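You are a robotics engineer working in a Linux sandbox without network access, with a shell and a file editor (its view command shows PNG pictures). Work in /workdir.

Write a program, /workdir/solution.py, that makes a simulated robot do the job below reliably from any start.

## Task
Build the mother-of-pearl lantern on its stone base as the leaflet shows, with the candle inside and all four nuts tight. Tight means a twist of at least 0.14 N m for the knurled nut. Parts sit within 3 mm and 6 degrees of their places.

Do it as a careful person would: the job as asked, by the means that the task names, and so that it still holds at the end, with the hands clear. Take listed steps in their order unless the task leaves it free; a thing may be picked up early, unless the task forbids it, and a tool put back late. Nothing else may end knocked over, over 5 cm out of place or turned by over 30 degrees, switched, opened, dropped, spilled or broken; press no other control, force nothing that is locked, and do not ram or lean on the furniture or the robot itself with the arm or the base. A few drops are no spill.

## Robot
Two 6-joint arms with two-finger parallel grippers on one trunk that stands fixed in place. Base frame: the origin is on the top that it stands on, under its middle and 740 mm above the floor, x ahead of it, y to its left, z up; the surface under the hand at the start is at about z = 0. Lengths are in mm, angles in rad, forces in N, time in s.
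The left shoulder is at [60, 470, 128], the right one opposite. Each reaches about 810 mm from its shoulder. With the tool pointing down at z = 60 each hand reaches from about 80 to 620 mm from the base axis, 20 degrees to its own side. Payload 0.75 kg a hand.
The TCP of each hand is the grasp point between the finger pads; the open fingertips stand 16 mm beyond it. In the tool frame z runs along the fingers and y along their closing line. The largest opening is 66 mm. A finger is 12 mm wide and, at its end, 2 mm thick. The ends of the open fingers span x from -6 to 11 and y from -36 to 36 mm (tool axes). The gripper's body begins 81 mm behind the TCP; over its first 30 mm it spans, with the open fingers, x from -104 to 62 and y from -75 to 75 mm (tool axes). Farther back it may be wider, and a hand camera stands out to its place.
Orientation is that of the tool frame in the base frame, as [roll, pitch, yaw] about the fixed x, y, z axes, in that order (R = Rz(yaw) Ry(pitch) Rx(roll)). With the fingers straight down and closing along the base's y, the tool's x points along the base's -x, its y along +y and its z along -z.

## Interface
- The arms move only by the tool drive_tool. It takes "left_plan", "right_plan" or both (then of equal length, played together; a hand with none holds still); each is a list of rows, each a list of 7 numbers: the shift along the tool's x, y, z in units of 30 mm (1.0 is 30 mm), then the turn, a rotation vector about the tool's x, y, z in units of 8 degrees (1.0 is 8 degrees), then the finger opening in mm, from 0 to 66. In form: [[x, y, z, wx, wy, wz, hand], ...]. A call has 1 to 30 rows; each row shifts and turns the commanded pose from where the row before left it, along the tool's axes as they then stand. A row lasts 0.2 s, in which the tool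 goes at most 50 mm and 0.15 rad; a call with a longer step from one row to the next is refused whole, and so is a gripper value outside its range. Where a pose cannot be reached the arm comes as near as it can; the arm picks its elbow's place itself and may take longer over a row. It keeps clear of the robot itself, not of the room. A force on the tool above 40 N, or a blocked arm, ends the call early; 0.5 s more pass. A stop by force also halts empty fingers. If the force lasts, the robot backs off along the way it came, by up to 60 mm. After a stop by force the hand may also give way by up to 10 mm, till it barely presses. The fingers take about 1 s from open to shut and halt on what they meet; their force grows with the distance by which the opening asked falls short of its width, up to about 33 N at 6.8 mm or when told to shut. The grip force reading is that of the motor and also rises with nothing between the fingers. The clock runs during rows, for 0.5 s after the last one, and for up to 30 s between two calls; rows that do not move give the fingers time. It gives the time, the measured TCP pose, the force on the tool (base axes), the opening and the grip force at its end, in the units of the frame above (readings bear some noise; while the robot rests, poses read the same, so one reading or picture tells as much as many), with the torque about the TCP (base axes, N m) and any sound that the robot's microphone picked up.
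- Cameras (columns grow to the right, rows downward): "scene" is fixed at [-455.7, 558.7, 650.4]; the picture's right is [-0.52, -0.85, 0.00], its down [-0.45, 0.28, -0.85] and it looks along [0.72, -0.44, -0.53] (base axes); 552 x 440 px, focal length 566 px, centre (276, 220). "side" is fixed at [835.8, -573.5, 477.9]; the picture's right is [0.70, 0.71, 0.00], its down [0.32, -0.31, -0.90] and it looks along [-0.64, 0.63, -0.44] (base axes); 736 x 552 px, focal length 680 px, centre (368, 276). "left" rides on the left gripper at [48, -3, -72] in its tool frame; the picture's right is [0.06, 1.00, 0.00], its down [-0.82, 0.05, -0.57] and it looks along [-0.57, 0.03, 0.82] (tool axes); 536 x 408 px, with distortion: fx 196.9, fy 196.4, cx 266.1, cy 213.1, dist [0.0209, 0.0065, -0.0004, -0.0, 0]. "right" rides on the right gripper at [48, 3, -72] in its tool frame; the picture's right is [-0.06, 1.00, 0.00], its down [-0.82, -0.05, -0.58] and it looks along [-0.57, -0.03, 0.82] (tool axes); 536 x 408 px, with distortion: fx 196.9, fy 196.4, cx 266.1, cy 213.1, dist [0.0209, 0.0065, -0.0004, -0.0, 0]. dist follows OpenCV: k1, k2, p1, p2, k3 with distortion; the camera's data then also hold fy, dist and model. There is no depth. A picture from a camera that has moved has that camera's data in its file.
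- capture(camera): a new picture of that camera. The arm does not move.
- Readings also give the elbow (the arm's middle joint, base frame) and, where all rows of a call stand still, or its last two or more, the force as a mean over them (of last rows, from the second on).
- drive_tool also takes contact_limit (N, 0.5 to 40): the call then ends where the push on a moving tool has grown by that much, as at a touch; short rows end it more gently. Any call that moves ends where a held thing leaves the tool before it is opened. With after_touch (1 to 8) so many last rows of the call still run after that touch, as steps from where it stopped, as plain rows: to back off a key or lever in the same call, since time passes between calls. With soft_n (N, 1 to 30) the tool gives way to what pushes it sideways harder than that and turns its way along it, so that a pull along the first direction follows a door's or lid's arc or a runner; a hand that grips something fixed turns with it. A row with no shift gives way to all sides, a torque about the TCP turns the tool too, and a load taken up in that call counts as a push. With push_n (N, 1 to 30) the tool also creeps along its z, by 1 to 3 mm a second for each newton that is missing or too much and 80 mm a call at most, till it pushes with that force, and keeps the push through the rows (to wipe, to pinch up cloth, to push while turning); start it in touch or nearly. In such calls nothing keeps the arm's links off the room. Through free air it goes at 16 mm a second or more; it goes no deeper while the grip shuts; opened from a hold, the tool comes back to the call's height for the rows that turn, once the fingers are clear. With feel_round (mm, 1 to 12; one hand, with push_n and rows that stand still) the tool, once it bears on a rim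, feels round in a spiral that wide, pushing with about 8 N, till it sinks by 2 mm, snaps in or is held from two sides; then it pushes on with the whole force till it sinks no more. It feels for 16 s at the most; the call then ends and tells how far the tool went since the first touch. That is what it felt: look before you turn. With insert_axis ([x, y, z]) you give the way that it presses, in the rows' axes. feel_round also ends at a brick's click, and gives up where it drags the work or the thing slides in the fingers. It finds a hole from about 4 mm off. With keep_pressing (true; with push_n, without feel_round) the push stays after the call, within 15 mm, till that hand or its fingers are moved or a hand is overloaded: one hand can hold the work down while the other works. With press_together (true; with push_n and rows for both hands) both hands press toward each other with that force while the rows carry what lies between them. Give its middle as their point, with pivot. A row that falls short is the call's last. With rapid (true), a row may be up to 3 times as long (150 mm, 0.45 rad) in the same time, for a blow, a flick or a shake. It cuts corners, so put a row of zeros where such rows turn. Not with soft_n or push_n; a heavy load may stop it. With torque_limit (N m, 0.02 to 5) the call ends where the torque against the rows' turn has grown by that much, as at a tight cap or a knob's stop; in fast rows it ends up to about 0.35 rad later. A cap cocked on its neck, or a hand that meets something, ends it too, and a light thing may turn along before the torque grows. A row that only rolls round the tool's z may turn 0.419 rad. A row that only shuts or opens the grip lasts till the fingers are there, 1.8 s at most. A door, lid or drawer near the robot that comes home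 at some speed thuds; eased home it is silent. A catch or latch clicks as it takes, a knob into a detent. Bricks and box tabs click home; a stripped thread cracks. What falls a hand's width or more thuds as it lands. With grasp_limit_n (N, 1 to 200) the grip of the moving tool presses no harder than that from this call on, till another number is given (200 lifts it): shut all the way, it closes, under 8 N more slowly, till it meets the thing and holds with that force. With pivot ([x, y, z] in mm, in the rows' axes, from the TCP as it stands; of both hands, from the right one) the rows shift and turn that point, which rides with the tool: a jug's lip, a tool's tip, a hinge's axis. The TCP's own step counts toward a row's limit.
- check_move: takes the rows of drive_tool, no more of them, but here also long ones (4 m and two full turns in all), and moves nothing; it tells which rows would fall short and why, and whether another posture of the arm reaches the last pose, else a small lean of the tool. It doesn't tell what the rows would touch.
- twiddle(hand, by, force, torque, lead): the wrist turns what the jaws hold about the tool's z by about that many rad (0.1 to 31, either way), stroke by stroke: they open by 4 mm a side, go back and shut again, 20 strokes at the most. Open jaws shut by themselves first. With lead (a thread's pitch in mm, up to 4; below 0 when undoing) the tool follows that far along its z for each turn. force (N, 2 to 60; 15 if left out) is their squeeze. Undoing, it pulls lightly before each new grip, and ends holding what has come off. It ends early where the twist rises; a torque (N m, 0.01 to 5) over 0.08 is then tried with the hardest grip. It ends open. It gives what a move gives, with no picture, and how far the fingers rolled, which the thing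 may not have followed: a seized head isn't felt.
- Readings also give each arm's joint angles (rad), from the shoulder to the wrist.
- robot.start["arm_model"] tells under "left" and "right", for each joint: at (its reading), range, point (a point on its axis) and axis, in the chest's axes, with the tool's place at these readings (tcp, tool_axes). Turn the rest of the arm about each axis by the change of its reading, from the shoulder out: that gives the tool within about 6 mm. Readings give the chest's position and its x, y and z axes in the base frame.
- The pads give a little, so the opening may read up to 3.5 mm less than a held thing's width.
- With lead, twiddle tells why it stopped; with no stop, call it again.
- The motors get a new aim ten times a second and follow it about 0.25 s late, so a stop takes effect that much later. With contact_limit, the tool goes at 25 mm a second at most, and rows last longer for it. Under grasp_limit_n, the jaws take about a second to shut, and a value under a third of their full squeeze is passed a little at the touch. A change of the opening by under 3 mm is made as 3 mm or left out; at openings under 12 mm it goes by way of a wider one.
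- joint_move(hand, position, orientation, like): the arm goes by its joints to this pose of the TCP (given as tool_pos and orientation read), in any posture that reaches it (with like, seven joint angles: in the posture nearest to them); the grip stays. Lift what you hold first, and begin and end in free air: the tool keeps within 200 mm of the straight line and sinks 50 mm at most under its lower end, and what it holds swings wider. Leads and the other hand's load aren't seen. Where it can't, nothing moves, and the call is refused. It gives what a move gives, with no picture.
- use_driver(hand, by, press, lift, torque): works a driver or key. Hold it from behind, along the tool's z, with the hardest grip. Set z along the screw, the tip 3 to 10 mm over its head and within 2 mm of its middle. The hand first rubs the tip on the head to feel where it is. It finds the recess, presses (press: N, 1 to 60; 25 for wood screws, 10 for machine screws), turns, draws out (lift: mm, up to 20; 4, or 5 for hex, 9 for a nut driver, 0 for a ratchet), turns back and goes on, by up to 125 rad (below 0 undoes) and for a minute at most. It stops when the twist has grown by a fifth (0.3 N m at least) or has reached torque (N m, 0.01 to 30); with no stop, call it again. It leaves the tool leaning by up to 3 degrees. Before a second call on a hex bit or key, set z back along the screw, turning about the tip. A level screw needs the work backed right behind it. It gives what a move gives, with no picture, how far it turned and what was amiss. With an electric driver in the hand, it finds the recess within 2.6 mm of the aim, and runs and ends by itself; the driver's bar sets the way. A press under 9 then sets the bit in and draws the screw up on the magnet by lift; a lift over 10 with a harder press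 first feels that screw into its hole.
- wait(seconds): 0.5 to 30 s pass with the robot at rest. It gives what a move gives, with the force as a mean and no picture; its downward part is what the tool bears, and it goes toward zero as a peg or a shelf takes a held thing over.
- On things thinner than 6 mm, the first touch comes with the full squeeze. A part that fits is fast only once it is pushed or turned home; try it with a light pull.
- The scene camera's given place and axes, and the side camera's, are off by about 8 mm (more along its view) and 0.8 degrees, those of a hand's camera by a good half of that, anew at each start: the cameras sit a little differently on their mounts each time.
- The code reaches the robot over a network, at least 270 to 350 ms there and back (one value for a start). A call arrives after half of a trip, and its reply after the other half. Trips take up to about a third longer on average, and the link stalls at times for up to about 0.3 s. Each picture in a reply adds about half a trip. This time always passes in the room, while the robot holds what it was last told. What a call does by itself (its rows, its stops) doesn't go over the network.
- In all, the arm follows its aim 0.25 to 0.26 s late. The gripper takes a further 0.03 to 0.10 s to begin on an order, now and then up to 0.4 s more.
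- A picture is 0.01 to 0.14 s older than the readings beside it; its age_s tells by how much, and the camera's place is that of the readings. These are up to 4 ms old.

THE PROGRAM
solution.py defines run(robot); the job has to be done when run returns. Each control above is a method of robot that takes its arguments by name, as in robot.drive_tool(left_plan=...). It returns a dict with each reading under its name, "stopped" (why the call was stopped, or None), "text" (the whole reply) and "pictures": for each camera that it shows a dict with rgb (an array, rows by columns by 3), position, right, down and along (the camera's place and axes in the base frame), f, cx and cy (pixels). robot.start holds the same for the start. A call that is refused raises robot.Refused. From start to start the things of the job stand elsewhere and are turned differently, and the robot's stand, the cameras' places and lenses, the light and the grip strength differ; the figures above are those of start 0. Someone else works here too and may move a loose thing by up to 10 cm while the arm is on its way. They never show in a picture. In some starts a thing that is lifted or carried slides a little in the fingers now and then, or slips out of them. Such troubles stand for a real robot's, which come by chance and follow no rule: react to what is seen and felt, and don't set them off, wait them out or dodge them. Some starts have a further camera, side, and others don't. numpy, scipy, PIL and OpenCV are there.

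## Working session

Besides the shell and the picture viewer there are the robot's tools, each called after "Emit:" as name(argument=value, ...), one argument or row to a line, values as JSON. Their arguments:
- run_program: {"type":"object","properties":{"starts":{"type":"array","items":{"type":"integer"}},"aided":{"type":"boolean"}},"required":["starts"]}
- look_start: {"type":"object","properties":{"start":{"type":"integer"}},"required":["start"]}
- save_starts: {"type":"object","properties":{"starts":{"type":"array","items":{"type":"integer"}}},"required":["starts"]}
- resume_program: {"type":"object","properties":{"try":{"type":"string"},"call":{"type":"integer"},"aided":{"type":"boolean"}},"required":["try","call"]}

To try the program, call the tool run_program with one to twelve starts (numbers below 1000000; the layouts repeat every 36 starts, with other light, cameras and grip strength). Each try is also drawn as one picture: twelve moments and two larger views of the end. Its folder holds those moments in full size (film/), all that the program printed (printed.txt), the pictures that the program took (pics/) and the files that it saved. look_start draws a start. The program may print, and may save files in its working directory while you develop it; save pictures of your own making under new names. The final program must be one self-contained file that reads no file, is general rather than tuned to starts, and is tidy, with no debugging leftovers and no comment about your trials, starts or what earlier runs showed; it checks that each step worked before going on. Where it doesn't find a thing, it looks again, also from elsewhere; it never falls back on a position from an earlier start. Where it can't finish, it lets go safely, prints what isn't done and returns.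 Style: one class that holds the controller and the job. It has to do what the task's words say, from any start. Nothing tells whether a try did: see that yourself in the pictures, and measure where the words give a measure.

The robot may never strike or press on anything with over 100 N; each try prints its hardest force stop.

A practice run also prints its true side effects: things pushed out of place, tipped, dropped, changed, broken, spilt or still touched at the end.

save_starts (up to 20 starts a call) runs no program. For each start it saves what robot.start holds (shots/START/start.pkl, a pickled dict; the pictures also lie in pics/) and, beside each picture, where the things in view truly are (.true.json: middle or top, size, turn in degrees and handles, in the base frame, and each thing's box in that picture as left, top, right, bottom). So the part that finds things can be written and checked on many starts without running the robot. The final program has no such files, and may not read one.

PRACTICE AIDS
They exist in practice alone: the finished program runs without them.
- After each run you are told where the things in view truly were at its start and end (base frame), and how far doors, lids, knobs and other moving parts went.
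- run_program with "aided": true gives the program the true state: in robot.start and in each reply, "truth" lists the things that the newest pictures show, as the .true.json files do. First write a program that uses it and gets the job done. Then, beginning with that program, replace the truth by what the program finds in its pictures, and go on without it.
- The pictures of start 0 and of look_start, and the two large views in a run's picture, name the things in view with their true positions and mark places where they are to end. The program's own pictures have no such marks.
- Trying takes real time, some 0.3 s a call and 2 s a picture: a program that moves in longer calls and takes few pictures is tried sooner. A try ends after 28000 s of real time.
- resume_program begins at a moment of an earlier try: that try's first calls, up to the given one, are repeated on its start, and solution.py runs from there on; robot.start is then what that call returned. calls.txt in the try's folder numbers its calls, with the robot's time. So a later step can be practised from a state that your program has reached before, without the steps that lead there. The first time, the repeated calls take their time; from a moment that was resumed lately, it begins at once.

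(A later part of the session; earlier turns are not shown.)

```bash
cd /workdir && cat src/e_seeing.py src/f_motion.py
```

```text
    def all(self, kind):
        return [body for body in self.bodies if body.kind == kind]

    def group(self, body):
        """A body with all that stands in it."""
        return [body] + [child for child in self.bodies if child.parent is body]

    def stand(self, body, pose, spread, turn):
        """Notes a thing as standing on the table."""
        is_round = len(LOOKS[body.kind][1]) == 1 and abs(pose[2, 2]) > 0.99
        self.locate(body, None, pose, [spread, spread, 0, 0, 0, 0 if is_round else turn])

    def lose(self, body):
        body.last, body.parent, body.local, body.seat = self.pose(body), None, None, None

    def revisit(self, view):
        """Puts the estimate of an arm back to where it took a picture."""
        view.arm.joints, view.arm.opening = view.joints, view.opening
        self.age(view.arm)

    def look(self, arm):
        """Takes a picture with a hand and corrects the estimate by all that is known in it."""
        picture = self.robot.capture(camera=arm.side)["pictures"][arm.side]
        view = develop(picture)
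        view.arm, view.opening = arm, arm.opening
        view.joints = joints_for(arm.side, camera_pose(picture) @ inv(arm.mount))
        self.revisit(view)
        self.learn_leads(arm)
        arm.travelled = []
        self.fit(view, self.fingers(arm))
        if arm.held:
            self.fit_held(view, arm.held)
        for body in self.known():
            if body.parent is None:
                self.loosen(body, [0.1, 0.1, 0, 0, 0, 0.03])
                self.fit(view, self.group(body))
        self.keep(view)  # DEV
        return view

    def fit_held(self, view, part):
        """Follows a part that may have slid between the fingers."""
        before, fits = self.belief(), []
        for slide, swing in ((1.0, 1.5), (5, 8)):
            self.believe(before)
            self.loosen(part, [slide, 0.1, slide, 0.2, swing, 0.2], self.pose(part.parent))
            fits.append((self.fit(view, [part]) or 0, self.belief()))
        part.share, best = fits[1] if fits[1][0] > fits[0][0] + 0.05 else fits[0]
        self.believe(best)

    def sightings(self, view, body):
        """The poses on the table in which a thing best explains what is left of a picture."""
        members = [(body.form, shift())] + [(child.form, child.local) for child in self.group(body)[1:]]
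        search = Record(members=members, telling=LOOKS[body.kind][0], to_camera=inv(self.camera(view.arm)),
                        corners=np.vstack([carry(slot, form.corners) for form, slot in members]))
        search.evidence, search.free = unexplained(view, self.scene(view, self.known() + self.fingers(view.arm)))
        found = []
        for rest in RESTS[body.kind]:
            turns = np.array(LOOKS[body.kind][1] if abs(rest[2, 2]) > 0.99 else range(0, 360, 30)) * DEG
            if body.last is not None and body.kind not in PARTS:
                turns = step_of(body.last)[5] + np.arange(-40, 41, 20) * DEG
            found += best_poses(view, search, rest, turns)
        return found

    def discover(self, views, body):
        """Tries to find a thing anywhere in some pictures, and to confirm it by its edges in all of them."""
        found, now = [], [(arm, arm.joints, arm.opening) for arm in self.arms.values()]
        for view in views:
            self.revisit(view)
            found += [(worth, pose, view) for worth, pose in self.sightings(view, body)]
            if sum(worth > 0.7 for worth, _, _ in found) > 1:
                break
        before = self.belief()
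        for worth, pose, first in sorted(found, key=lambda sighting: -sighting[0])[:5]:
            if worth < 0.25:
                break
            self.stand(body, pose, 6, 4)
            shares = []
            for view in [first] + [view for view in views if view is not first]:
                self.revisit(view)
                shares.append(self.fit(view, self.group(body)))
            self.note("discover", body.name, pose[:3, 3].round(), "worth %.2f" % worth, [round(float(s), 2) for s in shares if s])  # DEV
            if (shares[0] or 0) > 0.3 and np.median([share for share in shares if share is not None]) > 0.3:
                break
            self.believe(before)
        for arm, joints, opening in now:
            arm.joints, arm.opening = joints, opening
        return body.local is not None

    def survey(self):
        """Looks over the whole table with both hands and finds what is not known."""
        views = []
        for arm in self.arms.values():
            self.call_on(arm)
            for place in SURVEY:
                self.travel(arm, outward_pose(arm.side, *place), 66)
                views.append(self.look(arm))
        for body in self.bodies:
            if body.local is None:
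                self.discover(views, body)

    def find_again(self, body, views=()):
        """Looks for a lost thing around its last place, and then everywhere."""
        if self.discover(views, body):
            return
        if body.last is not None:
            arm = min(self.arms.values(), key=lambda arm: norm(body.last[:2, 3] - SHOULDERS[arm.side][:2]))
            x, y = (body.last[:2, 3] - SHOULDERS[arm.side][:2]) * [1, JOINT_SIGNS[arm.side][0]]
            reach, azimuth, views = np.hypot(x, y), np.arctan2(y, x) / DEG, []
            self.call_on(arm)
            for nearer, roll in ((0, 0), (60, 60), (60, -60)):
                place = np.clip(reach - nearer, 200, 480), azimuth, 250, np.clip((reach - 480) / 6, -5, 25), roll
                self.travel(arm, outward_pose(arm.side, *place), 66)
                views.append(self.look(arm))
                if self.discover(views, body):
                    return
        self.survey()
        if body.local is None:
            raise RuntimeError(f"the {body.kind} is not to be seen")

    # ---- moving

    def order(self, name, arm, **arguments):
        """One call of the robot for an arm; gives why it was stopped, if it was."""
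        self.reading = getattr(self.robot, name)(**arguments)
        arm.joints, arm.travelled = self.read_joints(arm.side), []
        arm.opening = self.reading[arm.side + "_opening"]
        return self.reading["stopped"]

    @staticmethod
    def command_for(arm, joints):
        aim = joints + (arm.leads * lead_terms(arm.side, joints, arm.way)).sum(1)
        aim[2] = max(aim[2], ELBOW_BEND + 0.12)
        return aim

    @staticmethod
    def learn_leads(arm):
        """Learns sag and friction from where the joints came to rest, of those that travelled one way at the end."""
        terms = lead_terms(arm.side, arm.joints, arm.way)
        for j in arm.travelled:
            doubt = arm.lead_doubt[j] + np.diag([0.5e-3, 0, 0.4e-3, 0]) ** 2
            gain = doubt @ terms[j] / (terms[j] @ doubt @ terms[j] + 2.5e-3 ** 2)
            arm.leads[j] += gain * np.clip(arm.aim[j] - arm.joints[j] - arm.leads[j] @ terms[j], -8e-3, 8e-3)
            arm.lead_doubt[j] = doubt - np.outer(gain, terms[j] @ doubt)

    def take_over(self, arm, joints):
        """Sets the arm's command outright, so that it is known from here on."""
        arm.way = np.zeros(6)
        arm.aim = self.command_for(arm, joints)
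        tool = chain(arm.side, arm.aim)[6]
        self.order("joint_move", arm, hand=arm.side, position=tool[:3, 3].tolist(),
                   orientation=Rotation.from_matrix(tool[:3, :3]).as_euler("xyz").tolist(),
                   like=np.insert(arm.aim * JOINT_SIGNS[arm.side], 2, 0).tolist())

    def follow(self, arm, path, opening=None, learn=True):
        """Drives through joint readings, one a row, with the command led by what sag and friction take."""
        arm.grip = arm.grip if opening is None else float(opening)
        rows, last, start = [], arm.joints, arm.joints
        for joints in path:
            moved = abs(joints - last) > 1e-3
            arm.way, last = np.where(moved, np.sign(joints - last), arm.way), np.where(moved, joints, last)
            aim = self.command_for(arm, joints)
            poses = [chain(arm.side, between)[6]
                     for between in np.linspace(arm.aim, aim, int(stride_between(arm.side, arm.aim, aim) / 31) + 2)]
            rows += [[*(step_of(inv(a) @ b) / ([30] * 3 + [8 * DEG] * 3)).tolist(), arm.grip] for a, b in zip(poses, poses[1:])]
            arm.aim = aim
        for first in range(0, len(rows), 30):
            stopped = self.order("drive_tool", arm, **{arm.side + "_plan": rows[first:first + 30]})
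            if stopped:
                self.take_over(arm, arm.joints)
                raise RuntimeError(f"the {arm.side} arm was stopped: {stopped}")
        self.tally(arm, start, path, learn)  # DEV
        if learn:
            arm.travelled = np.flatnonzero((arm.joints - ([start] * 5 + list(path))[-6]) * arm.way > 3e-3)

    def set_grip(self, arm, opening):
        arm.grip = float(opening)
        self.order("drive_tool", arm, **{arm.side + "_plan": [[0.0] * 6 + [arm.grip]] * 2})

    def joints_to(self, arm, tool):
        """The joint readings at which the hand truly has a pose."""
        joints = joints_for(arm.side, tool)
        return joints - self.joint_errors(arm, joints - self.joint_errors(arm, joints))

    def glide(self, arm, tool, stride=10, learn=True):
        """Moves the hand straight to a pose, slowing down toward its end."""
        start = self.pose(arm)
        step = step_of(inv(start) @ tool)
        count = int(1.5 * max(norm(step[:3]), 220 * norm(step[3:])) / stride) + 2
        shares = np.sin(np.arange(1, count + 1) / count * np.pi / 2)
        self.follow(arm, [self.joints_to(arm, start @ motion(share * step)) for share in shares], learn=learn)

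    def wiggle(self, arm, tool, radius, twist):
        """Presses toward a pose while circling about it, wider and then narrower."""
        angles = np.arange(1, 29) * 2 * np.pi / 7
        sizes = np.sin(np.pi * (angles / angles[-1]) ** 1.4)
        around = [shift(*tool[:3, 3]) @ shift(size * radius * np.cos(angle), size * radius * np.sin(angle))
                  @ spin(2, size * twist * np.sin(0.7 * angle)) @ shift(*-tool[:3, 3]) for size, angle in zip(sizes, angles)]
        self.follow(arm, [self.joints_to(arm, change @ tool) for change in around], learn=False)

    def obstacles(self, but=None):
        return pack([(FIXTURES, shift())] + [(body.form, self.pose(body)) for body in self.known() if body is not but])

    def hand(self, arm, opening, part=None):
        return pack([(PALM, shift())] + [(body.form, body.local) for body in self.fingers(arm, opening) + [part] if body])

    def travel(self, arm, tool, opening=None):
        """Moves the hand to a pose by the lowest way that keeps clear of all things."""
        world, goal = self.obstacles(arm.held), self.joints_to(arm, tool)
        hand = self.hand(arm, max(arm.opening, opening or 0), arm.held)

        def room(joints):
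            pose = self.hand_pose(arm, joints)
            return clearance(hand, pose, world, min(25, carry(pose, hand.corners)[:, 2].min()))

        ends, best = (room(arm.joints), room(goal)), None
        for rises in sorted(itertools.product((0, 40, 90, 150, 220), repeat=2), key=sum):
            corners = [arm.joints, raised(arm.side, arm.joints, rises[0]), raised(arm.side, goal, rises[1]), goal]
            path = np.vstack([arm.joints] + [np.linspace(a, b, int(stride_between(arm.side, a, b) / 7) + 2)[1:]
                                             for a, b in zip(corners, corners[1:]) if a is not b])
            gone = 7 * np.arange(len(path))
            needs = np.minimum(20, np.minimum(ends[0] + 0.15 * gone, ends[1] + 0.15 * gone[::-1]) - 2)
            rooms, lack = np.zeros(len(path)), 0
            for index in np.argsort(np.arange(len(path)) % 4, kind="stable"):
                rooms[index] = room(path[index])
                lack = max(lack, (needs[index] - rooms[index]) / max(needs[index], 3))
                if best and lack >= best.lack:
                    break
            else:
                best = Record(path=path, rooms=rooms, lack=lack)
            if best.lack <= 0:
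                break
        if best.lack > 0.7:
            raise RuntimeError(f"the {arm.side} hand has no free way")
        rows, index = [], 0
        while index < len(best.path) - 1:
            index += int(np.clip(min(best.rooms[index:index + 5].min() / 6, 1 + index, (len(best.path) - index) / 2), 1, 4))
            rows.append(best.path[index])
        self.follow(arm, rows, opening)

    def park(self, arm):
        if not arm.parked:
            self.travel(arm, outward_pose(arm.side, *PARKED))
            arm.parked = True

    def call_on(self, arm):
        """Clears the table for an arm."""
        for other in self.arms.values():
            if other is not arm:
                self.park(other)
        arm.parked = False
```

```bash
cd /workdir && cat src/g_planning.py src/h_handling.py src/dev.py mk.py
```

```text
    # ---- planning

    def station(self, part, pose, world, rise=40, seat=None):
        """A pose of a part where a hand may take it or leave it, coming from `rise` above."""
        return Record(part=part, pose=pose, world=world, rise=rise, seat=seat, holds={})

    def seat_pose(self, kind, seat):
        """Where a part is to end, in line with the parts that guide it."""
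        local, rules = PARTS[kind].seats[seat], PARTS[kind]
        slips = [guide.local[:2, 3] - PARTS[guide.kind].seats[guide.seat][:2, 3] for guide in self.all(rules.guide)
                 if guide.seat is not None and norm(guide.local[:2, 3] - local[:2, 3]) < 50]
        return self.pose(self.base) @ shift(*np.mean(slips or [(0, 0)], 0)) @ local

    def best_hold(self, arm, grasp, station):
        """The cheapest way for a grasp to serve a station, among the part's equal turns, or None."""
        rules, options, seated = PARTS[station.part.kind], [], station.seat is not None
        steepest = -0.99 if seated and station.part.kind == "nut" else -0.45
        for like in rules.likes:
            tool = station.pose @ like @ grasp.tool
            if tool[2, 2] < steepest:
                joints = np.array([self.joints_to(arm, shift(z=z) @ tool) for z in (0, station.rise)])
                spare = np.minimum(joints - JOINT_LOW, JOINT_HIGH - joints).min(0)
                if spare.min() > 0:
                    strain = np.maximum(1 - spare / [0.2, 0.2, 0.3, 0.3, 0.2, 0.3], 0) ** 2 @ [1, 1, 2, 1, 1, 1]
                    options.append((strain + 0.3 * joints[0, 3] ** 2 + 0.12 * joints[0, 5] ** 2, like, tool))
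        best, hand = None, options and self.hand(arm, grasp.width + 10 if seated else grasp.opening)
        for cost, like, tool in sorted(options, key=lambda option: option[0]):
            if best and cost >= best.cost:
                break
            for drop in range(0, 1 + rules.drop * seated, 2):
                room = 8 if carry(tool, hand.corners)[:, 2].min() > 0.5 else 0
                for z in np.arange(drop, station.rise + 12, 12):
                    room = clearance(hand, shift(z=z) @ tool, station.world, room) if room > 1 else room
                total = cost + (8 - room) ** 2 / 16 + drop / 4
                if room > 1 and (not best or total < best.cost):
                    best = Record(arm=arm, grasp=grasp, station=station, like=like, drop=drop, cost=total)
        return best

    def hold_at(self, station, arm, grasp):
        if (arm.side, id(grasp)) not in station.holds:
            station.holds[arm.side, id(grasp)] = self.best_hold(arm, grasp, station)
        return station.holds[arm.side, id(grasp)]

    def holds_at(self, station):
        holds = (self.hold_at(station, arm, grasp) for arm in self.arms.values() for grasp in PARTS[station.part.kind].grasps)
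        return [hold for hold in holds if hold]

    def cheapest_move(self, takes, stations):
        """Of some holds that take a part, the cheapest that can also leave it at one of some stations."""
        pairs = ((take, self.hold_at(station, take.arm, take.grasp)) for take in takes for station in stations)
        moves = [Record(take=take, leave=leave, cost=6 + take.grasp.cost + take.cost + leave.cost) for take, leave in pairs if leave]
        return min(moves, key=lambda move: move.cost, default=None)

    def free_spots(self, part, world):
        """Places on the bare table that both hands reach, the handiest first."""
        probe = pack([(shape(prism(circle(4, count=4), 1, 60, ANY)), shift())])
        size = norm(part.form.corners[:, :2], axis=1).max()
        spots = np.mgrid[60:470:20, -260:261:20].reshape(2, -1).T
        far = np.max([norm(spots - shoulder[:2], axis=1) for shoulder in SHOULDERS.values()], 0)
        spots, far = spots[far < 650], far[far < 650]
        rooms = np.array([clearance(probe, shift(*spot), world, size + 60) for spot in spots]) - size
        merits = np.where(rooms > 8, rooms - np.maximum(far - 520, 0) / 2, -np.inf)
        while np.isfinite(merits.max()):
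            spot = spots[merits.argmax()]
            merits[norm(spots - spot, axis=1) < 35] = -np.inf
            yield spot

    def plan(self, part, takes):
        """The first move of the cheapest way from some holds to a free seat, by way of the table if need be."""
        rules, world, taken = PARTS[part.kind], self.obstacles(part), [other.seat for other in self.all(part.kind)]
        seats = [self.station(part, self.seat_pose(part.kind, seat), world, rules.gates[0] + 12, seat)
                 for seat in range(len(rules.seats)) if seat not in taken]
        best = None if part.regrip else self.cheapest_move(takes, seats)
        for count, spot in enumerate(() if best and best.cost < 13 else self.free_spots(part, world)):
            if count > (4 if best else 25):
                break
            for turn in turns_about_z(12)[:max(12 // len(rules.likes), 1)]:
                stop = self.station(part, shift(*spot) @ turn, world)
                first = self.cheapest_move(takes, [stop])
                onward = first and self.cheapest_move(self.holds_at(stop), seats)
                if onward and (not best or first.cost + onward.cost < best.cost):
                    best = Record(take=first.take, leave=first.leave, cost=first.cost + onward.cost)
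        if not best:
            raise RuntimeError(f"no hand can bring a {part.kind} to its place")
        return best

    # ---- handling

    def confirm(self, view, part):
        """Checks in a picture that a part is where it was, and else finds it again."""
        if (part.share or 0) < 0.3:
            rack = part.parent
            moved = rack if rack and (rack.share or 0) < 0.3 else part
            self.lose(moved)
            self.find_again(moved, [view])
            raise RuntimeError(f"the {moved.kind} was not where it had been")

    def take(self, hold):
        """Grips a part and lifts it clear."""
        arm, part, grasp = hold.arm, hold.station.part, hold.grasp

        def tool(rise=0.0):
            return shift(z=rise) @ self.pose(part) @ hold.like @ grasp.tool

        self.call_on(arm)
        self.travel(arm, tool(hold.station.rise), grasp.opening)
        self.confirm(self.look(arm), part)
        for _ in range(3):
            self.glide(arm, tool())
            self.look(arm)
            miss = step_of(inv(tool()) @ self.pose(arm))
            self.note("take miss", miss[:3].round(1), (miss[3:] / DEG).round(1), "share %.2f" % (part.share or 0))  # DEV
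            if (abs(miss[:3]) < [1.8, 1.3, 1.8]).all():
                break
        self.set_grip(arm, 0)
        self.note("gripped %.1f of %.1f" % (arm.opening, grasp.width), self.reading[arm.side + "_finger_force"])  # DEV
        arm.held, part.width, part.regrip = part, arm.opening, False
        held = self.pose(arm) @ motion(-miss * [1, 0, 1, 0, 1, 0]) @ inv(grasp.tool)
        self.locate(part, arm, held, [1, 0.4, 1, 0.7, 1.5, 0.7], self.pose(arm))
        self.glide(arm, shift(z=hold.station.rise) @ self.pose(arm), 6)
        self.look(arm)
        self.note("held", self.show(part.local @ grasp.tool), "share %.2f" % (part.share or 0))  # DEV

    def held_as_is(self, arm):
        """The hold that a hand has on its part."""
        part = arm.held
        return Record(arm=arm, cost=0, grasp=Record(tool=inv(part.local), width=part.width, opening=part.width + 14, cost=0))

    def leave(self, hold):
        """Lowers the held part to its place and lets go of it."""
        arm, station = hold.arm, hold.station
        part, seated = arm.held, station.seat is not None
        gate = PARTS[part.kind].gates[0] if seated else 0
        foot = part.form.corners[part.form.corners[:, 2] < 0.1]

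        def goal():
            return (self.seat_pose(part.kind, station.seat) if seated else station.pose) @ hold.like

        def tool(height):
            return shift(z=height) @ goal() @ inv(grip)

        def miss():
            return inv(goal()) @ self.pose(part)

        def sink(height, wiggle=0.0, **options):
            """Gives how high the part's foot then is."""
            if wiggle:
                self.wiggle(arm, tool(height), wiggle, 1.5 * DEG)
            else:
                self.glide(arm, tool(height), **options)
            self.look(arm)
            self.note("  wiggle" if wiggle else "  to", "%.1f:" % height, self.show(miss()), "share %.2f" % (part.share or 0))  # DEV
            return carry(miss(), foot)[:, 2].max()

        grip = part.local
        self.travel(arm, tool(station.rise))
        self.look(arm)
        for attempt in range(3):
            if norm(step_of(inv(hold.grasp.tool) @ inv(part.local)) * [1, 1, 1, 60, 60, 60]) > 4:
                self.glide(arm, tool(station.rise))
                raise RuntimeError(f"the {part.kind} has slid in the fingers")
            for _ in range(3):
                grip = part.local
                sink(gate + 4)
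                if norm(miss()[:2, 3]) < 1.0 or not seated:
                    break
            deep = max(gate - 6, -2)
            if sink(deep, stride=3, learn=False) < gate - 3 or not seated or sink(deep, wiggle=2.5 + attempt) < gate - 3:
                break
            sink(gate + 6)
        else:
            part.regrip = True
            raise RuntimeError(f"the {part.kind} does not go in")
        if hold.drop:
            sink(hold.drop, learn=False)
        elif deep > -2 and sink(-2, learn=False) > 1.5 and seated:
            sink(-3, wiggle=1.5)
        self.set_grip(arm, part.width + 10)
        arm.held, part.seat = None, station.seat
        if seated:
            self.locate(part, self.base, goal(), [0.7, 0.7, 1.5, 0.5, 0.5, 1])
        else:
            self.stand(part, goal(), 1.5, 1.5)
        self.glide(arm, shift(z=station.rise) @ self.pose(arm))
        self.look(arm)
        self.note("left", self.show(miss()), "share %.2f" % (part.share or 0))  # DEV

    # ---- the job

    def start(self):
        for arm in self.arms.values():
            self.take_over(arm, raised(arm.side, arm.joints, max(280 - self.pose(arm)[2, 3], 5)))
        self.survey()

    def advance(self, loose):
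        """Takes the next step with some loose parts of one kind."""
        for arm in self.arms.values():
            if arm.held:
                move = self.plan(arm.held, [self.held_as_is(arm)])
                self.describe(move.leave)  # DEV
                return self.leave(move.leave)
        known = [part for part in loose if part in self.known()]
        if not known:
            return self.find_again(loose[0].parent or loose[0])
        takes = [hold for part in known for hold in self.holds_at(self.station(part, self.pose(part), self.obstacles(part)))]
        move = self.plan(known[0], takes)
        self.describe(move.take)  # DEV
        return self.take(move.take)

    def build(self):
        troubles = 0
        for kind in PARTS:
            while loose := [part for part in self.all(kind) if part.seat is None]:
                self.checkpoint(kind)  # DEV
                try:
                    self.advance(loose)
                except RuntimeError as trouble:
                    self.note("TROUBLE", trouble)  # DEV
                    troubles += 1
                    if troubles > 3 or "stopped" in str(trouble):
                        raise


def run(robot):
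    builder = LanternBuilder(robot)
    builder.start()
    builder.build()
"""mk.py [dev|final] [extra file]: joins src/*.py into solution.py"""
import sys,glob,re
mode=sys.argv[1] if len(sys.argv)>1 else 'dev'
src=''.join(open(f).read() for f in sorted(glob.glob('/workdir/src/[a-z]_*.py')))
if mode=='final':
    src=''.join(l for l in src.splitlines(True) if not l.rstrip().endswith('# DEV'))
    open('/workdir/solution.py','w').write(src)
else:
    open('/workdir/core.py','w').write(src)
    if mode=='dev':
        extra=''.join(open(f).read() for f in sys.argv[2:])
        open('/workdir/solution.py','w').write(src+open('/workdir/dev.py').read()+extra)cat: src/dev.py: No such file or directory
```

```bash
cd /workdir && cat dev.py && cat ov.py mv.py tmp/fake.py && python mk.py dev && ls runs
```

```text
# ---- development only ----
import pickle as _pickle, time as _time, os as _os, traceback as _tb
np.set_printoptions(suppress=True, linewidth=200, precision=2)
class _Recorder:
    def __init__(self, robot):
        self._r = robot; self.Refused = robot.Refused; self.start = robot.start; self.calls = []; self.n0 = 0
    def __getattr__(self, name):
        def call(**kw):
            try:
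                out = getattr(self._r, name)(**kw)
            except self.Refused as e:
                self.calls.append((name, kw, 'REFUSED ' + str(e))); raise
            slim = dict(out); slim['pictures'] = {c: {k: v for k, v in p.items() if k != 'rgb'} for c, p in out.get('pictures', {}).items()}
            self.calls.append((name, kw, slim))
            return out
        return call
_moves = []
def _n(s): return s.robot.n0 + len(s.robot.calls)
def _note(s, *a): print('%4d' % _n(s), *a, flush=True)
def _trace(s, view, bodies, edges, match, share):
    if not hasattr(view, 'marks'): view.marks = {}
    view.marks[getattr(bodies[0], 'name', 'f')] = (edges.places, match.support, share)
def _keep(s, view):
    im = cv2.resize(np.clip(view.rgb[:, :, ::-1], 0, 255).astype(np.uint8), None, fx=2, fy=2, interpolation=cv2.INTER_CUBIC)
    for places, support, share in getattr(view, 'marks', {}).values():
        for (u, v), g in zip(places, support):
            col = (255, 0, 255) if share < 0.25 else (0, 255, 0) if g > 0.3 else (0, 200, 255) if g > 0.1 else (0, 0, 255)
            cv2.circle(im, (int(((u + .5) * 2 - .5) * 16), int(((v + .5) * 2 - .5) * 16)), 18, col, -1, cv2.LINE_AA, 4)
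    cv2.imwrite('o%04d.jpg' % _n(s), im, [cv2.IMWRITE_JPEG_QUALITY, 80])
def _tally(s, arm, start, path, learn):
    _moves.append(dict(n=_n(s), side=arm.side, start=start, path=np.array(path), end=arm.joints, aim=arm.aim, way=arm.way, leads=arm.leads.copy(), learn=learn, held=arm.held and arm.held.kind))
def _show(s, T):
    d = step_of(T); return '(%.1f %.1f %.1f | %.1f %.1f %.1f)' % (*d[:3], *(d[3:] / DEG))
def _describe(s, h):
    s.note('LEAVE' if h.arm.held else 'TAKE', (h.arm.held or h.station.part).name, h.arm.side, 'tilt %.0f' % np.degrees(np.arctan2(h.grasp.tool[0, 2], -h.grasp.tool[2, 2])),
           '%s seat %s q %s cost %.1f drop %d' % (h.station.pose[:3, 3].round(), h.station.seat, s.joints_to(h.arm, h.station.pose @ h.like @ h.grasp.tool).round(2), h.cost, h.drop))
def _checkpoint(s, kind):
    d = {k: v for k, v in s.__dict__.items() if k != 'robot'}
    _pickle.dump(d, open('ck%04d.pkl' % _n(s), 'wb'))
for _k, _v in dict(note=_note, trace=_trace, keep=_keep, tally=_tally, show=_show, describe=_describe, checkpoint=_checkpoint).items(): setattr(LanternBuilder, _k, _v)
def _resume(robot, path):
    s = LanternBuilder.__new__(LanternBuilder); s.__dict__.update(_pickle.load(open(path, 'rb'))); s.robot = robot
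    robot.n0 = int(path[-8:-4])
    for b in s.bodies: b.form = SHAPES[b.kind]
    return s
_run = run
def main(robot): _run(robot)
def run(robot):
    rec = _Recorder(robot)
    try:
        main(rec)
    except Exception:
        print(_tb.format_exc()[-400:])
    finally:
        _pickle.dump((robot.start, rec.calls), open('calls.pkl', 'wb')); _pickle.dump(_moves, open('moves.pkl', 'wb'))
        print('calls', len(rec.calls), 'cpu %.0f' % _time.process_time(), ' ' * 1500)
"""ov.py run n1 n2 ... [crop=x0,y0,x1,y1] [cols=3] [scale=..]: montage of overlays (or raw pictures with raw=1)"""
import sys,glob; sys.path.insert(0,'/workdir')
from util import *
run=sys.argv[1]; ns=[a for a in sys.argv[2:] if '=' not in a]; o=dict(a.split('=') for a in sys.argv[2:] if '=' in a)
x0,y0,x1,y1=map(int,o.get('crop','0,0,536,408').split(','))
ims=[]
for n in ns:
    if o.get('raw'): im=cv2.resize(cv2.imread(glob.glob(f'/workdir/runs/{run}/pics/{int(n):03d}_*.png')[0]),None,fx=2,fy=2,interpolation=cv2.INTER_CUBIC)
    else: im=cv2.imread(f'/workdir/runs/{run}/o{int(n):04d}.jpg')
    ims.append(im[2*y0:2*y1,2*x0:2*x1])
cols=int(o.get('cols',min(3,len(ims)))); sc=float(o.get('scale',min(1.5,1500/cols/ims[0].shape[1])))
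montage(ims,cols,'/workdir/tmp/a.jpg',ns,sc)
from lab import *
M=pickle.load(open(f'runs/{sys.argv[1]}/moves.pkl','rb'))
f=lambda v:' '.join('%4.0f'%x for x in v)
for m in M:
    if not int(sys.argv[2])<=m['n']<=int(sys.argv[3]): continue
    d=(m['path'][-1]-m['start'])*1e3
    print(m['n'],'%2d'%len(m['path']),'dq',f(d.clip(-999,999)),'|way',' '.join('%2d'%w for w in m['way']),'|aim-end',f((m['aim']-m['end'])*1e3),'|err',f((m['end']-m['path'][-1])*1e3),'q1 %.2f q2 %.2f'%tuple(m['end'][1:3]))
import sys; sys.path[:0]=['/workdir']
from lab import *
class Fake(Lab):
    def follow(s,arm,path,opening=None,learn=True):
        arm.joints=path[-1]; arm.opening=arm.opening if opening is None else opening; s.rows+=len(path)
    def set_grip(s,arm,o): arm.opening=o or s.width; s.reading={arm.side+'_finger_force':0}
    def look(s,arm):
        for b in s.bodies: b.share=0.7
    def take(s,h): s.width=h.grasp.width; super().take(h)
    def note(s,*a):
        if a[0] in('TAKE','LEAVE','TROUBLE'):
            s.moves_+=1
            if s.verbose: print(*a)
def sim(lay,verbose):
    L=Fake(start_of(0)); L.verbose=verbose; L.rows=L.moves_=0
    for b in L.bodies:
        if b.name in lay: b.local=lay[b.name]
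    for a in L.arms.values(): a.joints=joints_for(a.side,outward_pose(a.side,*PARKED))
    t=time.time()
    try: L.build(); r='ok'
    except RuntimeError as e: r=str(e)
    return '%s moves %d rows %d %.0fs'%(r,L.moves_,L.rows,time.time()-t)
if __name__=='__main__':
    lays=pickle.load(open('/workdir/tmp/layouts.pkl','rb'))
    for k,lay in lays.items():
        if len(sys.argv)==1 or k.split('start')[1] in sys.argv[1:]: print(k,lay['base 1'][:2,3].round(),sim(lay,len(sys.argv)==2),flush=True)
003_start0
004_start0
005_start0
006_start0
007_start0
008_start0
009_start1
009_start10
009_start12
009_start15
009_start18
009_start2
009_start23
009_start29
009_start3
009_start5
009_start7
009_start9
010_start0
011_start0
011_start7
```

Emit:
run_program(
  starts=[0,7],
)

```text
start 0: the program ran to its end; ended at 744 s after 357 calls; force stops 0; side effects: none; picture: runs/012_start0/film.png
truly, at the start (base frame, mm): candle cup middle [158.0, 177.0, 10.0], turned -43.0 degrees; pillar candle middle [370.0, 475.0, 20.0], turned -20.0 degrees; corner post middle [293.0, 359.0, 64.0], turned -91.0 degrees; corner post middle [292.0, 305.0, 64.0], turned -91.0 degrees; corner post middle [290.0, 251.0, 64.0], turned -91.0 degrees; corner post middle [289.0, 197.0, 64.0], turned -91.0 degrees; carved panel middle [380.0, 304.0, 25.0], turned 0.0 degrees; carved panel middle [380.0, 258.0, 25.0], turned 0.0 degrees; carved panel middle [380.0, 212.0, 25.0], turned 0.0 degrees; carved panel middle [380.0, 166.0, 25.0], turned 0.0 degrees; shell pane middle [379.0, -128.0, 34.0], turned -4.0 degrees; shell pane middle [376.0, -174.0, 34.0], turned -4.0 degrees; shell pane middle [373.0, -220.0, 34.0], turned -4.0 degrees; shell pane middle [370.0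, -266.0, 34.0], turned -4.0 degrees; top frame middle [232.0, -315.0, 19.0], turned -79.0 degrees; copper cowl middle [118.0, 323.0, 26.0], turned 162.0 degrees
truly, at the end (base frame, mm): candle cup middle [330.0, 0.0, 40.0], turned -54.0 degrees; pillar candle middle [331.0, 0.0, 54.0], turned -129.0 degrees; corner post middle [286.0, 44.0, 83.0], turned 180.0 degrees; corner post middle [286.0, -44.0, 83.0], turned -179.0 degrees; corner post middle [374.0, -44.0, 83.0], turned 178.0 degrees; corner post middle [374.0, 44.0, 83.0], turned -91.0 degrees; carved panel middle [286.0, 0.0, 56.0], turned -90.0 degrees; carved panel middle [330.0, 44.0, 56.0], turned 0.0 degrees; carved panel middle [374.0, 0.0, 56.0], turned -89.0 degrees; carved panel middle [330.0, -44.0, 56.0], turned 179.0 degrees; shell pane middle [379.0, -128.0, 34.0], turned -4.0 degrees; shell pane middle [376.0, -174.0, 34.0], turned -4.0 degrees; shell pane middle [373.0, -220.0, 34.0], turned -4.0 degrees; shell pane middle [370.0, -266.0, 34.0], turned -4.0 degrees; top frame middle [232.0, -315.0, 19.0], turned -79.0 degrees; copper cowl middle [118.0, 323.0, 26.0], turned 162.0 degrees
 0.1, 0.06, 0.1, 0.07]
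 357 discover pane 1 [368. 130.   0.] worth 0.48 [0.37, 0.05, 0.06, 0.04, 0.01, 0.27, 0.05, 0.09, 0.07, 0.09]
 357 discover pane 2 [ 123. -410.    0.] worth 0.79 [0.09, 0.08, 0.06]
 357 discover pane 2 [ 121. -408.    0.] worth 0.79 [0.08, 0.08, 0.06, 0.07]
 357 discover pane 2 [ 134. -432.    0.] worth 0.75 [0.14, 0.06, 0.02]
 357 discover pane 2 [ 113. -393.    0.] worth 0.74 [0.13, 0.1, 0.06, 0.1, 0.07]
 357 discover pane 2 [369. 130.   0.] worth 0.48 [0.38, 0.05, 0.06, 0.04, 0.02, 0.27, 0.1, 0.11, 0.08, 0.1]
 357 TROUBLE the pane is not to be seen
~~~~~~~^^^^^^^^^^^
  File "solution.py", line 1162, in take
    self.confirm(self.look(arm), part)
    ~~~~~~~~~~~~^^^^^^^^^^^^^^^^^^^^^^
  File "solution.py", line 1150, in confirm
    self.find_again(moved, [view])
    ~~~~~~~~~~~~~~~^^^^^^^^^^^^^^^
  File "solution.py", line 922, in find_again
    raise RuntimeError(f"the {body.kind} is not to be seen")
RuntimeError: the pane is not to be seen

calls 357 cpu 51

start 7: the program ran to its end; ended at 808 s after 372 calls; force stops 0; side effects: none; picture: runs/012_start7/film.png
truly, at the start (base frame, mm): candle cup middle [184.0, 255.0, 10.0], turned -113.0 degrees; pillar candle middle [139.0, 342.0, 20.0], turned 43.0 degrees; corner post middle [174.0, 164.0, 64.0], turned -111.0 degrees; corner post middle [155.0, 114.0, 64.0], turned -111.0 degrees; corner post middle [136.0, 63.0, 64.0], turned -111.0 degrees; corner post middle [117.0, 13.0, 64.0], turned -111.0 degrees; carved panel middle [306.0, 243.0, 25.0], turned 5.0 degrees; carved panel middle [310.0, 198.0, 25.0], turned 5.0 degrees; carved panel middle [314.0, 152.0, 25.0], turned 5.0 degrees; carved panel middle [318.0, 106.0, 25.0], turned 5.0 degrees; shell pane middle [354.0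, -229.0, 34.0], turned 1.0 degrees; shell pane middle [355.0, -275.0, 34.0], turned 1.0 degrees; shell pane middle [356.0, -321.0, 34.0], turned 1.0 degrees; shell pane middle [357.0, -367.0, 34.0], turned 1.0 degrees; top frame middle [355.0, -550.0, 19.0], turned -69.0 degrees; copper cowl middle [514.0, 214.0, 26.0], turned -155.0 degrees
truly, at the end (base frame, mm): candle cup middle [329.0, -100.0, 40.0], turned -113.0 degrees; pillar candle middle [329.0, -99.0, 54.0], turned 13.0 degrees; corner post middle [374.0, -144.0, 83.0], turned -90.0 degrees; corner post middle [286.0, -144.0, 83.0], turned -92.0 degrees; corner post middle [286.0, -56.0, 83.0], turned -91.0 degrees; corner post middle [374.0, -56.0, 83.0], turned -179.0 degrees; carved panel middle [286.0, -100.0, 56.0], turned -90.0 degrees; carved panel middle [331.0, -145.0, 56.0], turned 180.0 degrees; carved panel middle [331.0, -56.0, 56.0], turned -180.0 degrees; carved panel middle [200.0, -80.0, 2.0], turned -90.0 degrees; shell pane middle [354.0, -229.0, 34.0], turned 1.0 degrees; shell pane middle [355.0, -275.0, 34.0], turned 1.0 degrees; shell pane middle [356.0, -321.0, 34.0], turned 1.0 degrees; shell pane middle [357.0, -367.0, 34.0], turned 1.0 degrees; top frame middle [355.0, -550.0, 19.0], turned -69.0 degrees; copper cowl middle [514.0, 214.0, 26.0], turned -155.0 degrees
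4  0.01  1.09 -0.05] cost 0.0 drop 0
 368 discover panel 1 [184. -80.   0.] worth 0.48 [0.32]
 368 TROUBLE the panel was not where it had been
 368 TAKE panel 1 right tilt -6 [180. -85.   0.] seat None q [ 1.28  0.37  1.71 -0.01  1.17 -0.2 ] cost 0.0 drop 0
 370 discover panel 1 [184. -80.   0.] worth 0.45 [0.3]
 372 discover panel 1 [186. -79.   0.] worth 0.60 [0.26]
 372 discover panel 1 [210. -84.   0.] worth 0.59 [0.37]
 372 TROUBLE the panel was not where it had been
 372 TROUBLE no hand can bring a panel to its place
 372 TROUBLE no hand can bring a panel to its place
y", line 1282, in run
    builder.build()
    ~~~~~~~~~~~~~^^
  File "solution.py", line 1271, in build
    self.advance(loose)
    ~~~~~~~~~~~~^^^^^^^
  File "solution.py", line 1261, in advance
    move = self.plan(known[0], takes)
  File "solution.py", line 1139, in plan
    raise RuntimeError(f"no hand can bring a {part.kind} to its place")
RuntimeError: no hand can bring a panel to its place

calls 372 cpu 57
```

```bash
cd /workdir && grep -v discover runs/012_start0/printed.txt | cut -c1-150 | head -230
```

```text
  36 TAKE cup 1 left tilt 0 [159. 175.   0.] seat None q [-1.25  0.09  2.2   0.02  0.85  0.08] cost 0.0 drop 0
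  41 take miss [-0.2  1.4 -0.3] [ 0.  -0.1  0.2] share 0.61
  43 take miss [0.4 1.3 0.2] [0.1 0.  0.2] share 0.62
  45 take miss [-1.8  0.7 -0.4] [ 0.  -0.1  0.2] share 0.60
  46 gripped 44.9 of 46.0 32.5
  48 held (2.0 0.0 0.8 | -0.1 -0.4 -0.0) share 0.61
  48 LEAVE cup 1 left tilt -0 [332.  -1.  30.] seat 0 q [-1.06  0.77  0.96  0.02  1.42  0.54] cost 1.1 drop 0
  52   to 9.8: (0.0 0.6 9.2 | -0.1 0.1 0.2) share 0.53
  54   to -0.2: (-0.1 -0.3 0.3 | -0.1 0.9 -0.0) share 0.57
  56   to -2.0: (-0.1 0.0 0.3 | -0.0 0.5 -0.1) share 0.57
  59 left (-0.0 0.1 -0.0 | 0.0 -0.0 0.1) share 0.66
  59 TAKE candle 1 left tilt 0 [372. 475.   0.] seat None q [0.01 0.06 2.18 0.02 0.9  0.03] cost 0.0 drop 0
  62 TROUBLE the candle was not where it had been
  62 TAKE candle 1 left tilt 0 [375. 563.   0.] seat None q [0.28 0.11 2.12 0.02 0.92 0.04] cost 0.0 drop 0
  66 take miss [-1.4  0.3 -1. ] [ 0.   0.1 -0.1] share 0.70
  67 gripped 34.2 of 36.0 32.9
  69 held (0.7 0.2 0.5 | 0.1 -1.0 0.0) share 0.54
  69 LEAVE candle 1 left tilt -1 [333.  -1.  34.] seat 0 q [-1.06  0.77  0.91  0.03  1.48  0.53] cost 0.2 drop 0
  74   to 20.0: (0.6 0.2 19.5 | -0.2 0.4 0.1) share 0.36
  76   to 10.0: (-0.4 -0.1 8.0 | -0.1 0.7 -0.0) share 0.37
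  78   to -2.0: (0.8 0.8 -1.8 | 0.1 0.4 -0.0) share 0.34
  81 left (0.3 0.8 -1.6 | -0.1 0.3 -0.1) share 0.66
  81 TAKE post 4 left tilt 12 [296. 359.  12.] seat None q [-0.53 -0.34  2.38  0.15  0.93 -0.55] cost 0.0 drop 0
  85 take miss [0.7 0.4 1.7] [-0.1  0.1  0.1] share 0.52
  86 gripped 21.2 of 22.0 32.8
  88 held (-0.3 0.2 -3.0 | 0.4 -0.4 -0.3) share 0.50
  88 LEAVE post 4 left tilt 12 [288.  42.  34.] seat 3 q [-1.05  0.35  1.46 -0.09  1.15  0.58] cost 0.0 drop 0
  92   to 123.8: (-0.4 0.2 123.5 | 0.1 0.1 0.1) share 0.41
  94   to 113.8: (0.0 0.5 114.4 | 0.1 -0.1 0.2) share 0.43
  96   to -2.0: (-1.9 0.3 -1.1 | -0.1 1.3 0.2) share 0.43
  99 left (-0.4 0.1 -1.2 | -0.1 -0.1 -0.0) share 0.52
  99 TAKE post 3 left tilt 24 [294. 304.  12.] seat None q [-0.83 -0.32  2.4   0.44  0.8  -1.03] cost 0.2 drop 0
 103 take miss [0.3 0.9 1.2] [-0.1  0.1 -0.1] share 0.51
 104 gripped 21.2 of 22.0 32.6
 106 held (0.0 0.1 -2.3 | 0.4 -0.6 -0.3) share 0.51
 106 LEAVE post 3 left tilt 23 [288. -45.  34.] seat 0 q [-1.1   0.51  1.25 -0.19  1.02  0.57] cost 0.0 drop 0
 110   to 123.8: (-0.5 0.1 124.2 | -0.0 0.1 0.1) share 0.54
 112   to 113.8: (0.1 -0.4 115.8 | 0.0 -0.3 0.1) share 0.52
 114   to -2.0: (-1.3 -0.5 -2.7 | -0.2 1.5 -0.1) share 0.44
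 117 left (0.1 -0.3 -1.7 | 0.2 0.2 0.0) share 0.48
 117 TAKE post 1 left tilt 12 [292. 195.  12.] seat None q [-0.8  -0.01  2.03 -0.16  0.97  0.91] cost 0.1 drop 0
 121 take miss [0.1 0.6 0.4] [-0.2  0.   0.2] share 0.60
 122 gripped 21.2 of 22.0 33.1
 124 held (-0.2 0.1 -1.2 | 0.3 -0.2 -0.5) share 0.51
 124 LEAVE post 1 left tilt 12 [376.  43.  34.] seat 2 q [-0.9   0.52  1.18 -0.11  1.27  0.73] cost 0.5 drop 0
 128   to 123.8: (-0.8 -0.9 124.9 | -0.1 0.2 0.1) share 0.45
 130   to 123.8: (-0.4 -0.9 125.2 | 0.0 0.1 -0.0) share 0.47
 132   to 113.8: (0.1 -0.4 115.7 | 0.2 -0.0 0.0) share 0.48
 134   to -2.0: (-2.1 0.0 -2.7 | -0.3 1.8 0.4) share 0.40
 137 left (-0.4 -0.1 -0.5 | -0.0 -0.2 -0.1) share 0.50
 137 TAKE post 2 left tilt 12 [292. 251.  12.] seat None q [-0.86 -0.12  2.16  0.21  0.97 -0.91] cost 0.1 drop 0
 141 take miss [ 0.9 -0.2  1.3] [0.1 0.3 0.1] share 0.48
 142 gripped 21.2 of 22.0 33.4
 144 held (-0.8 0.1 -2.7 | -0.1 -0.5 -0.2) share 0.47
 144 LEAVE post 2 left tilt 11 [120.  40.   0.] seat None q [-1.43  0.22  1.79 -0.02  0.94  0.19] cost 0.0 drop 0
 148   to 4.0: (-0.4 -0.5 3.5 | -0.1 0.4 0.2) share 0.47
 150   to -2.0: (0.4 -0.3 -0.2 | -0.1 0.3 0.4) share 0.46
 153 left (-0.2 -0.3 0.0 | 0.0 0.0 0.8) share 0.56
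 153 TAKE post 2 right tilt 24 [120.  40.   0.] seat None q [ 1.42  0.35  1.61  0.12  0.78 -0.14] cost 0.0 drop 0
 160 take miss [-2.7  0.8 -1.1] [-0.1 -0.1 -0.7] share 0.54
 162 take miss [-1.5 -0.  -0.6] [-0.1 -0.1 -0.2] share 0.56
 163 gripped 20.9 of 22.0 32.7
 165 held (2.1 -0.0 0.6 | -0.1 -0.2 0.1) share 0.53
 165 LEAVE post 2 right tilt 24 [377. -45.  34.] seat 1 q [ 0.82  0.43  1.36  0.34  1.07 -0.79] cost 0.1 drop 0
 169   to 123.8: (1.3 0.3 122.7 | 0.0 0.1 -0.2) share 0.42
 171   to 123.8: (-0.4 0.1 122.3 | 0.1 0.2 -0.3) share 0.42
 173   to 113.8: (0.7 -0.9 114.3 | -0.1 -0.1 -0.4) share 0.45
 175   to -2.0: (-1.0 -0.7 -0.3 | 0.0 1.0 -0.1) share 0.36
 178 left (-0.3 -0.3 -1.9 | 0.1 -0.1 0.1) share 0.27
 178 TAKE panel 4 left tilt 0 [382. 303.   5.] seat None q [-0.48  0.19  1.97  0.02  0.98 -0.46] cost 0.0 drop 0
 183 take miss [-0.2  0.2 -0.3] [ 0.3  0.2 -0.2] share 0.68
 184 gripped 2.9 of 4.0 33.2
 186 held (0.6 -0.0 -0.8 | -0.0 -0.6 0.1) share 0.66
 186 LEAVE panel 4 left tilt -1 [288.  -1.  36.] seat 1 q [-1.13  0.66  1.09  0.03  1.4   0.46] cost 4.1 drop 10
 190   to 105.9: (0.2 0.1 106.2 | 0.5 -0.1 0.1) share 0.52
 192   to 95.9: (-0.0 0.4 97.0 | 0.5 0.1 0.1) share 0.56
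 194   to 10.0: (0.2 0.5 9.3 | 0.4 0.1 0.1) share 0.24
 197 left (-0.0 -0.3 -0.0 | 0.1 0.0 0.0) share 0.60
 197 TAKE panel 3 left tilt -6 [382. 257.   5.] seat None q [-0.56  0.3   1.8  -0.04  1.13 -0.52] cost 0.0 drop 0
 201 take miss [0.3 0.2 0.4] [ 0.2 -0.2 -0.3] share 0.71
 202 gripped 2.9 of 4.0 33.2
 204 held (-0.4 -0.0 -1.8 | -0.4 -0.7 0.1) share 0.57
 204 LEAVE panel 3 left tilt -7 [332.  43.  36.] seat 0 q [-0.97  0.63  1.16 -0.08  1.42 -0.93] cost 4.8 drop 8
 208   to 105.9: (0.5 0.6 105.0 | 0.2 -0.8 0.1) share 0.56
 210   to 95.9: (-1.2 0.3 96.8 | 0.1 -0.0 -0.1) share 0.53
 212   to 8.0: (0.0 -0.4 10.5 | -0.2 -0.1 0.0) share 0.42
 215 left (-0.0 -0.3 -0.0 | 0.1 0.0 -0.1) share 0.63
 215 TAKE panel 2 left tilt 12 [382. 212.   5.] seat None q [-0.76  0.25  1.9   0.23  0.87 -0.86] cost 0.1 drop 0
 219 take miss [-1.  -0.7  0.3] [-0.1  0.1 -0. ] share 0.65
 220 gripped 2.9 of 4.0 33.2
 222 held (1.2 -0.1 -0.8 | -0.1 -0.5 0.1) share 0.56
 222 LEAVE panel 2 left tilt 11 [376.  -1.  36.] seat 3 q [-0.95  0.71  1.02 -0.1   1.26  0.67] cost 5.8 drop 10
 226   to 105.9: (-0.1 0.5 105.3 | 0.2 -0.3 0.1) share 0.45
 228   to 95.9: (0.3 1.0 95.4 | 0.4 0.1 0.2) share 0.45
 230   to 10.0: (2.3 0.9 12.0 | 0.4 -0.3 0.2) share 0.00
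 233 left (0.0 0.0 -0.2 | -0.0 -0.0 0.6) share 0.46
 233 TAKE panel 1 left tilt 0 [382. 166.   5.] seat None q [-0.77  0.41  1.62  0.03  1.11 -0.75] cost 0.1 drop 0
 237 take miss [-0.5 -0.2  0.9] [-0.1  0.1 -0.3] share 0.64
 238 gripped 2.9 of 4.0 32.7
 240 held (0.4 -0.1 -1.4 | 0.0 -0.4 0.2) share 0.46
 240 LEAVE panel 1 left tilt -0 [120.  40.   0.] seat None q [-1.44  0.4   1.66  0.02  1.09  0.15] cost 0.0 drop 0
 243 TROUBLE the panel has slid in the fingers
 243 LEAVE panel 1 left tilt 0 [120.  40.   0.] seat None q [-1.44  0.39  1.66  0.02  1.09  0.16] cost 0.0 drop 0
 247   to 4.0: (0.3 1.6 2.3 | 0.1 0.4 0.1) share 0.57
 249   to -2.0: (0.7 1.6 -1.3 | 0.1 -0.5 0.1) share 0.54
 252 left (0.5 1.0 0.0 | 0.0 0.0 0.4) share 0.66
 252 TAKE panel 1 right tilt 0 [121.  40.   0.] seat None q [ 1.44  0.65  1.22  0.03  1.29 -0.06] cost 0.0 drop 0
 259 take miss [-1.4 -0.   0.2] [-0.2 -0.1 -0.1] share 0.46
 260 gripped 2.9 of 4.0 33.2
 262 held (1.1 0.0 -0.2 | 0.2 -0.5 0.0) share 0.52
 262 LEAVE panel 1 right tilt -0 [332. -45.  36.] seat 2 q [0.98 0.59 1.21 0.03 1.36 1.05] cost 4.1 drop 10
 266   to 105.9: (-0.6 0.2 106.2 | 0.1 -0.7 -0.1) share 0.33
 268   to 95.9: (0.1 0.8 95.2 | 0.3 -1.6 -0.0) share 0.32
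 270   to 10.0: (0.1 0.9 10.9 | 0.3 -1.6 0.1) share 0.16
 273 left (0.0 0.5 -0.0 | -0.1 -0.0 -0.5) share 0.57
 273 TAKE pane 1 right tilt 12 [ 372. -267.    5.] seat None q [ 0.64  0.12  2.03 -0.17  0.87  0.9 ] cost 0.1 drop 0
 315 TROUBLE the pane is not to be seen
 315 TAKE pane 2 right tilt 12 [ 375. -220.    5.] seat None q [ 0.73  0.2   1.92 -0.17  0.9   0.98] cost 0.1 drop 0
 357 TROUBLE the pane is not to be seen
~~~~~~~^^^^^^^^^^^
  File "solution.py", line 1162, in take
    self.confirm(self.look(arm), part)
    ~~~~~~~~~~~~^^^^^^^^^^^^^^^^^^^^^^
  File "solution.py", line 1150, in confirm
    self.find_again(moved, [view])
    ~~~~~~~~~~~~~~~^^^^^^^^^^^^^^^
  File "solution.py", line 922, in find_again
    raise RuntimeError(f"the {body.kind} is not to be seen")
RuntimeError: the pane is not to be seen

calls 357 cpu 51                                                                                                                                      
```

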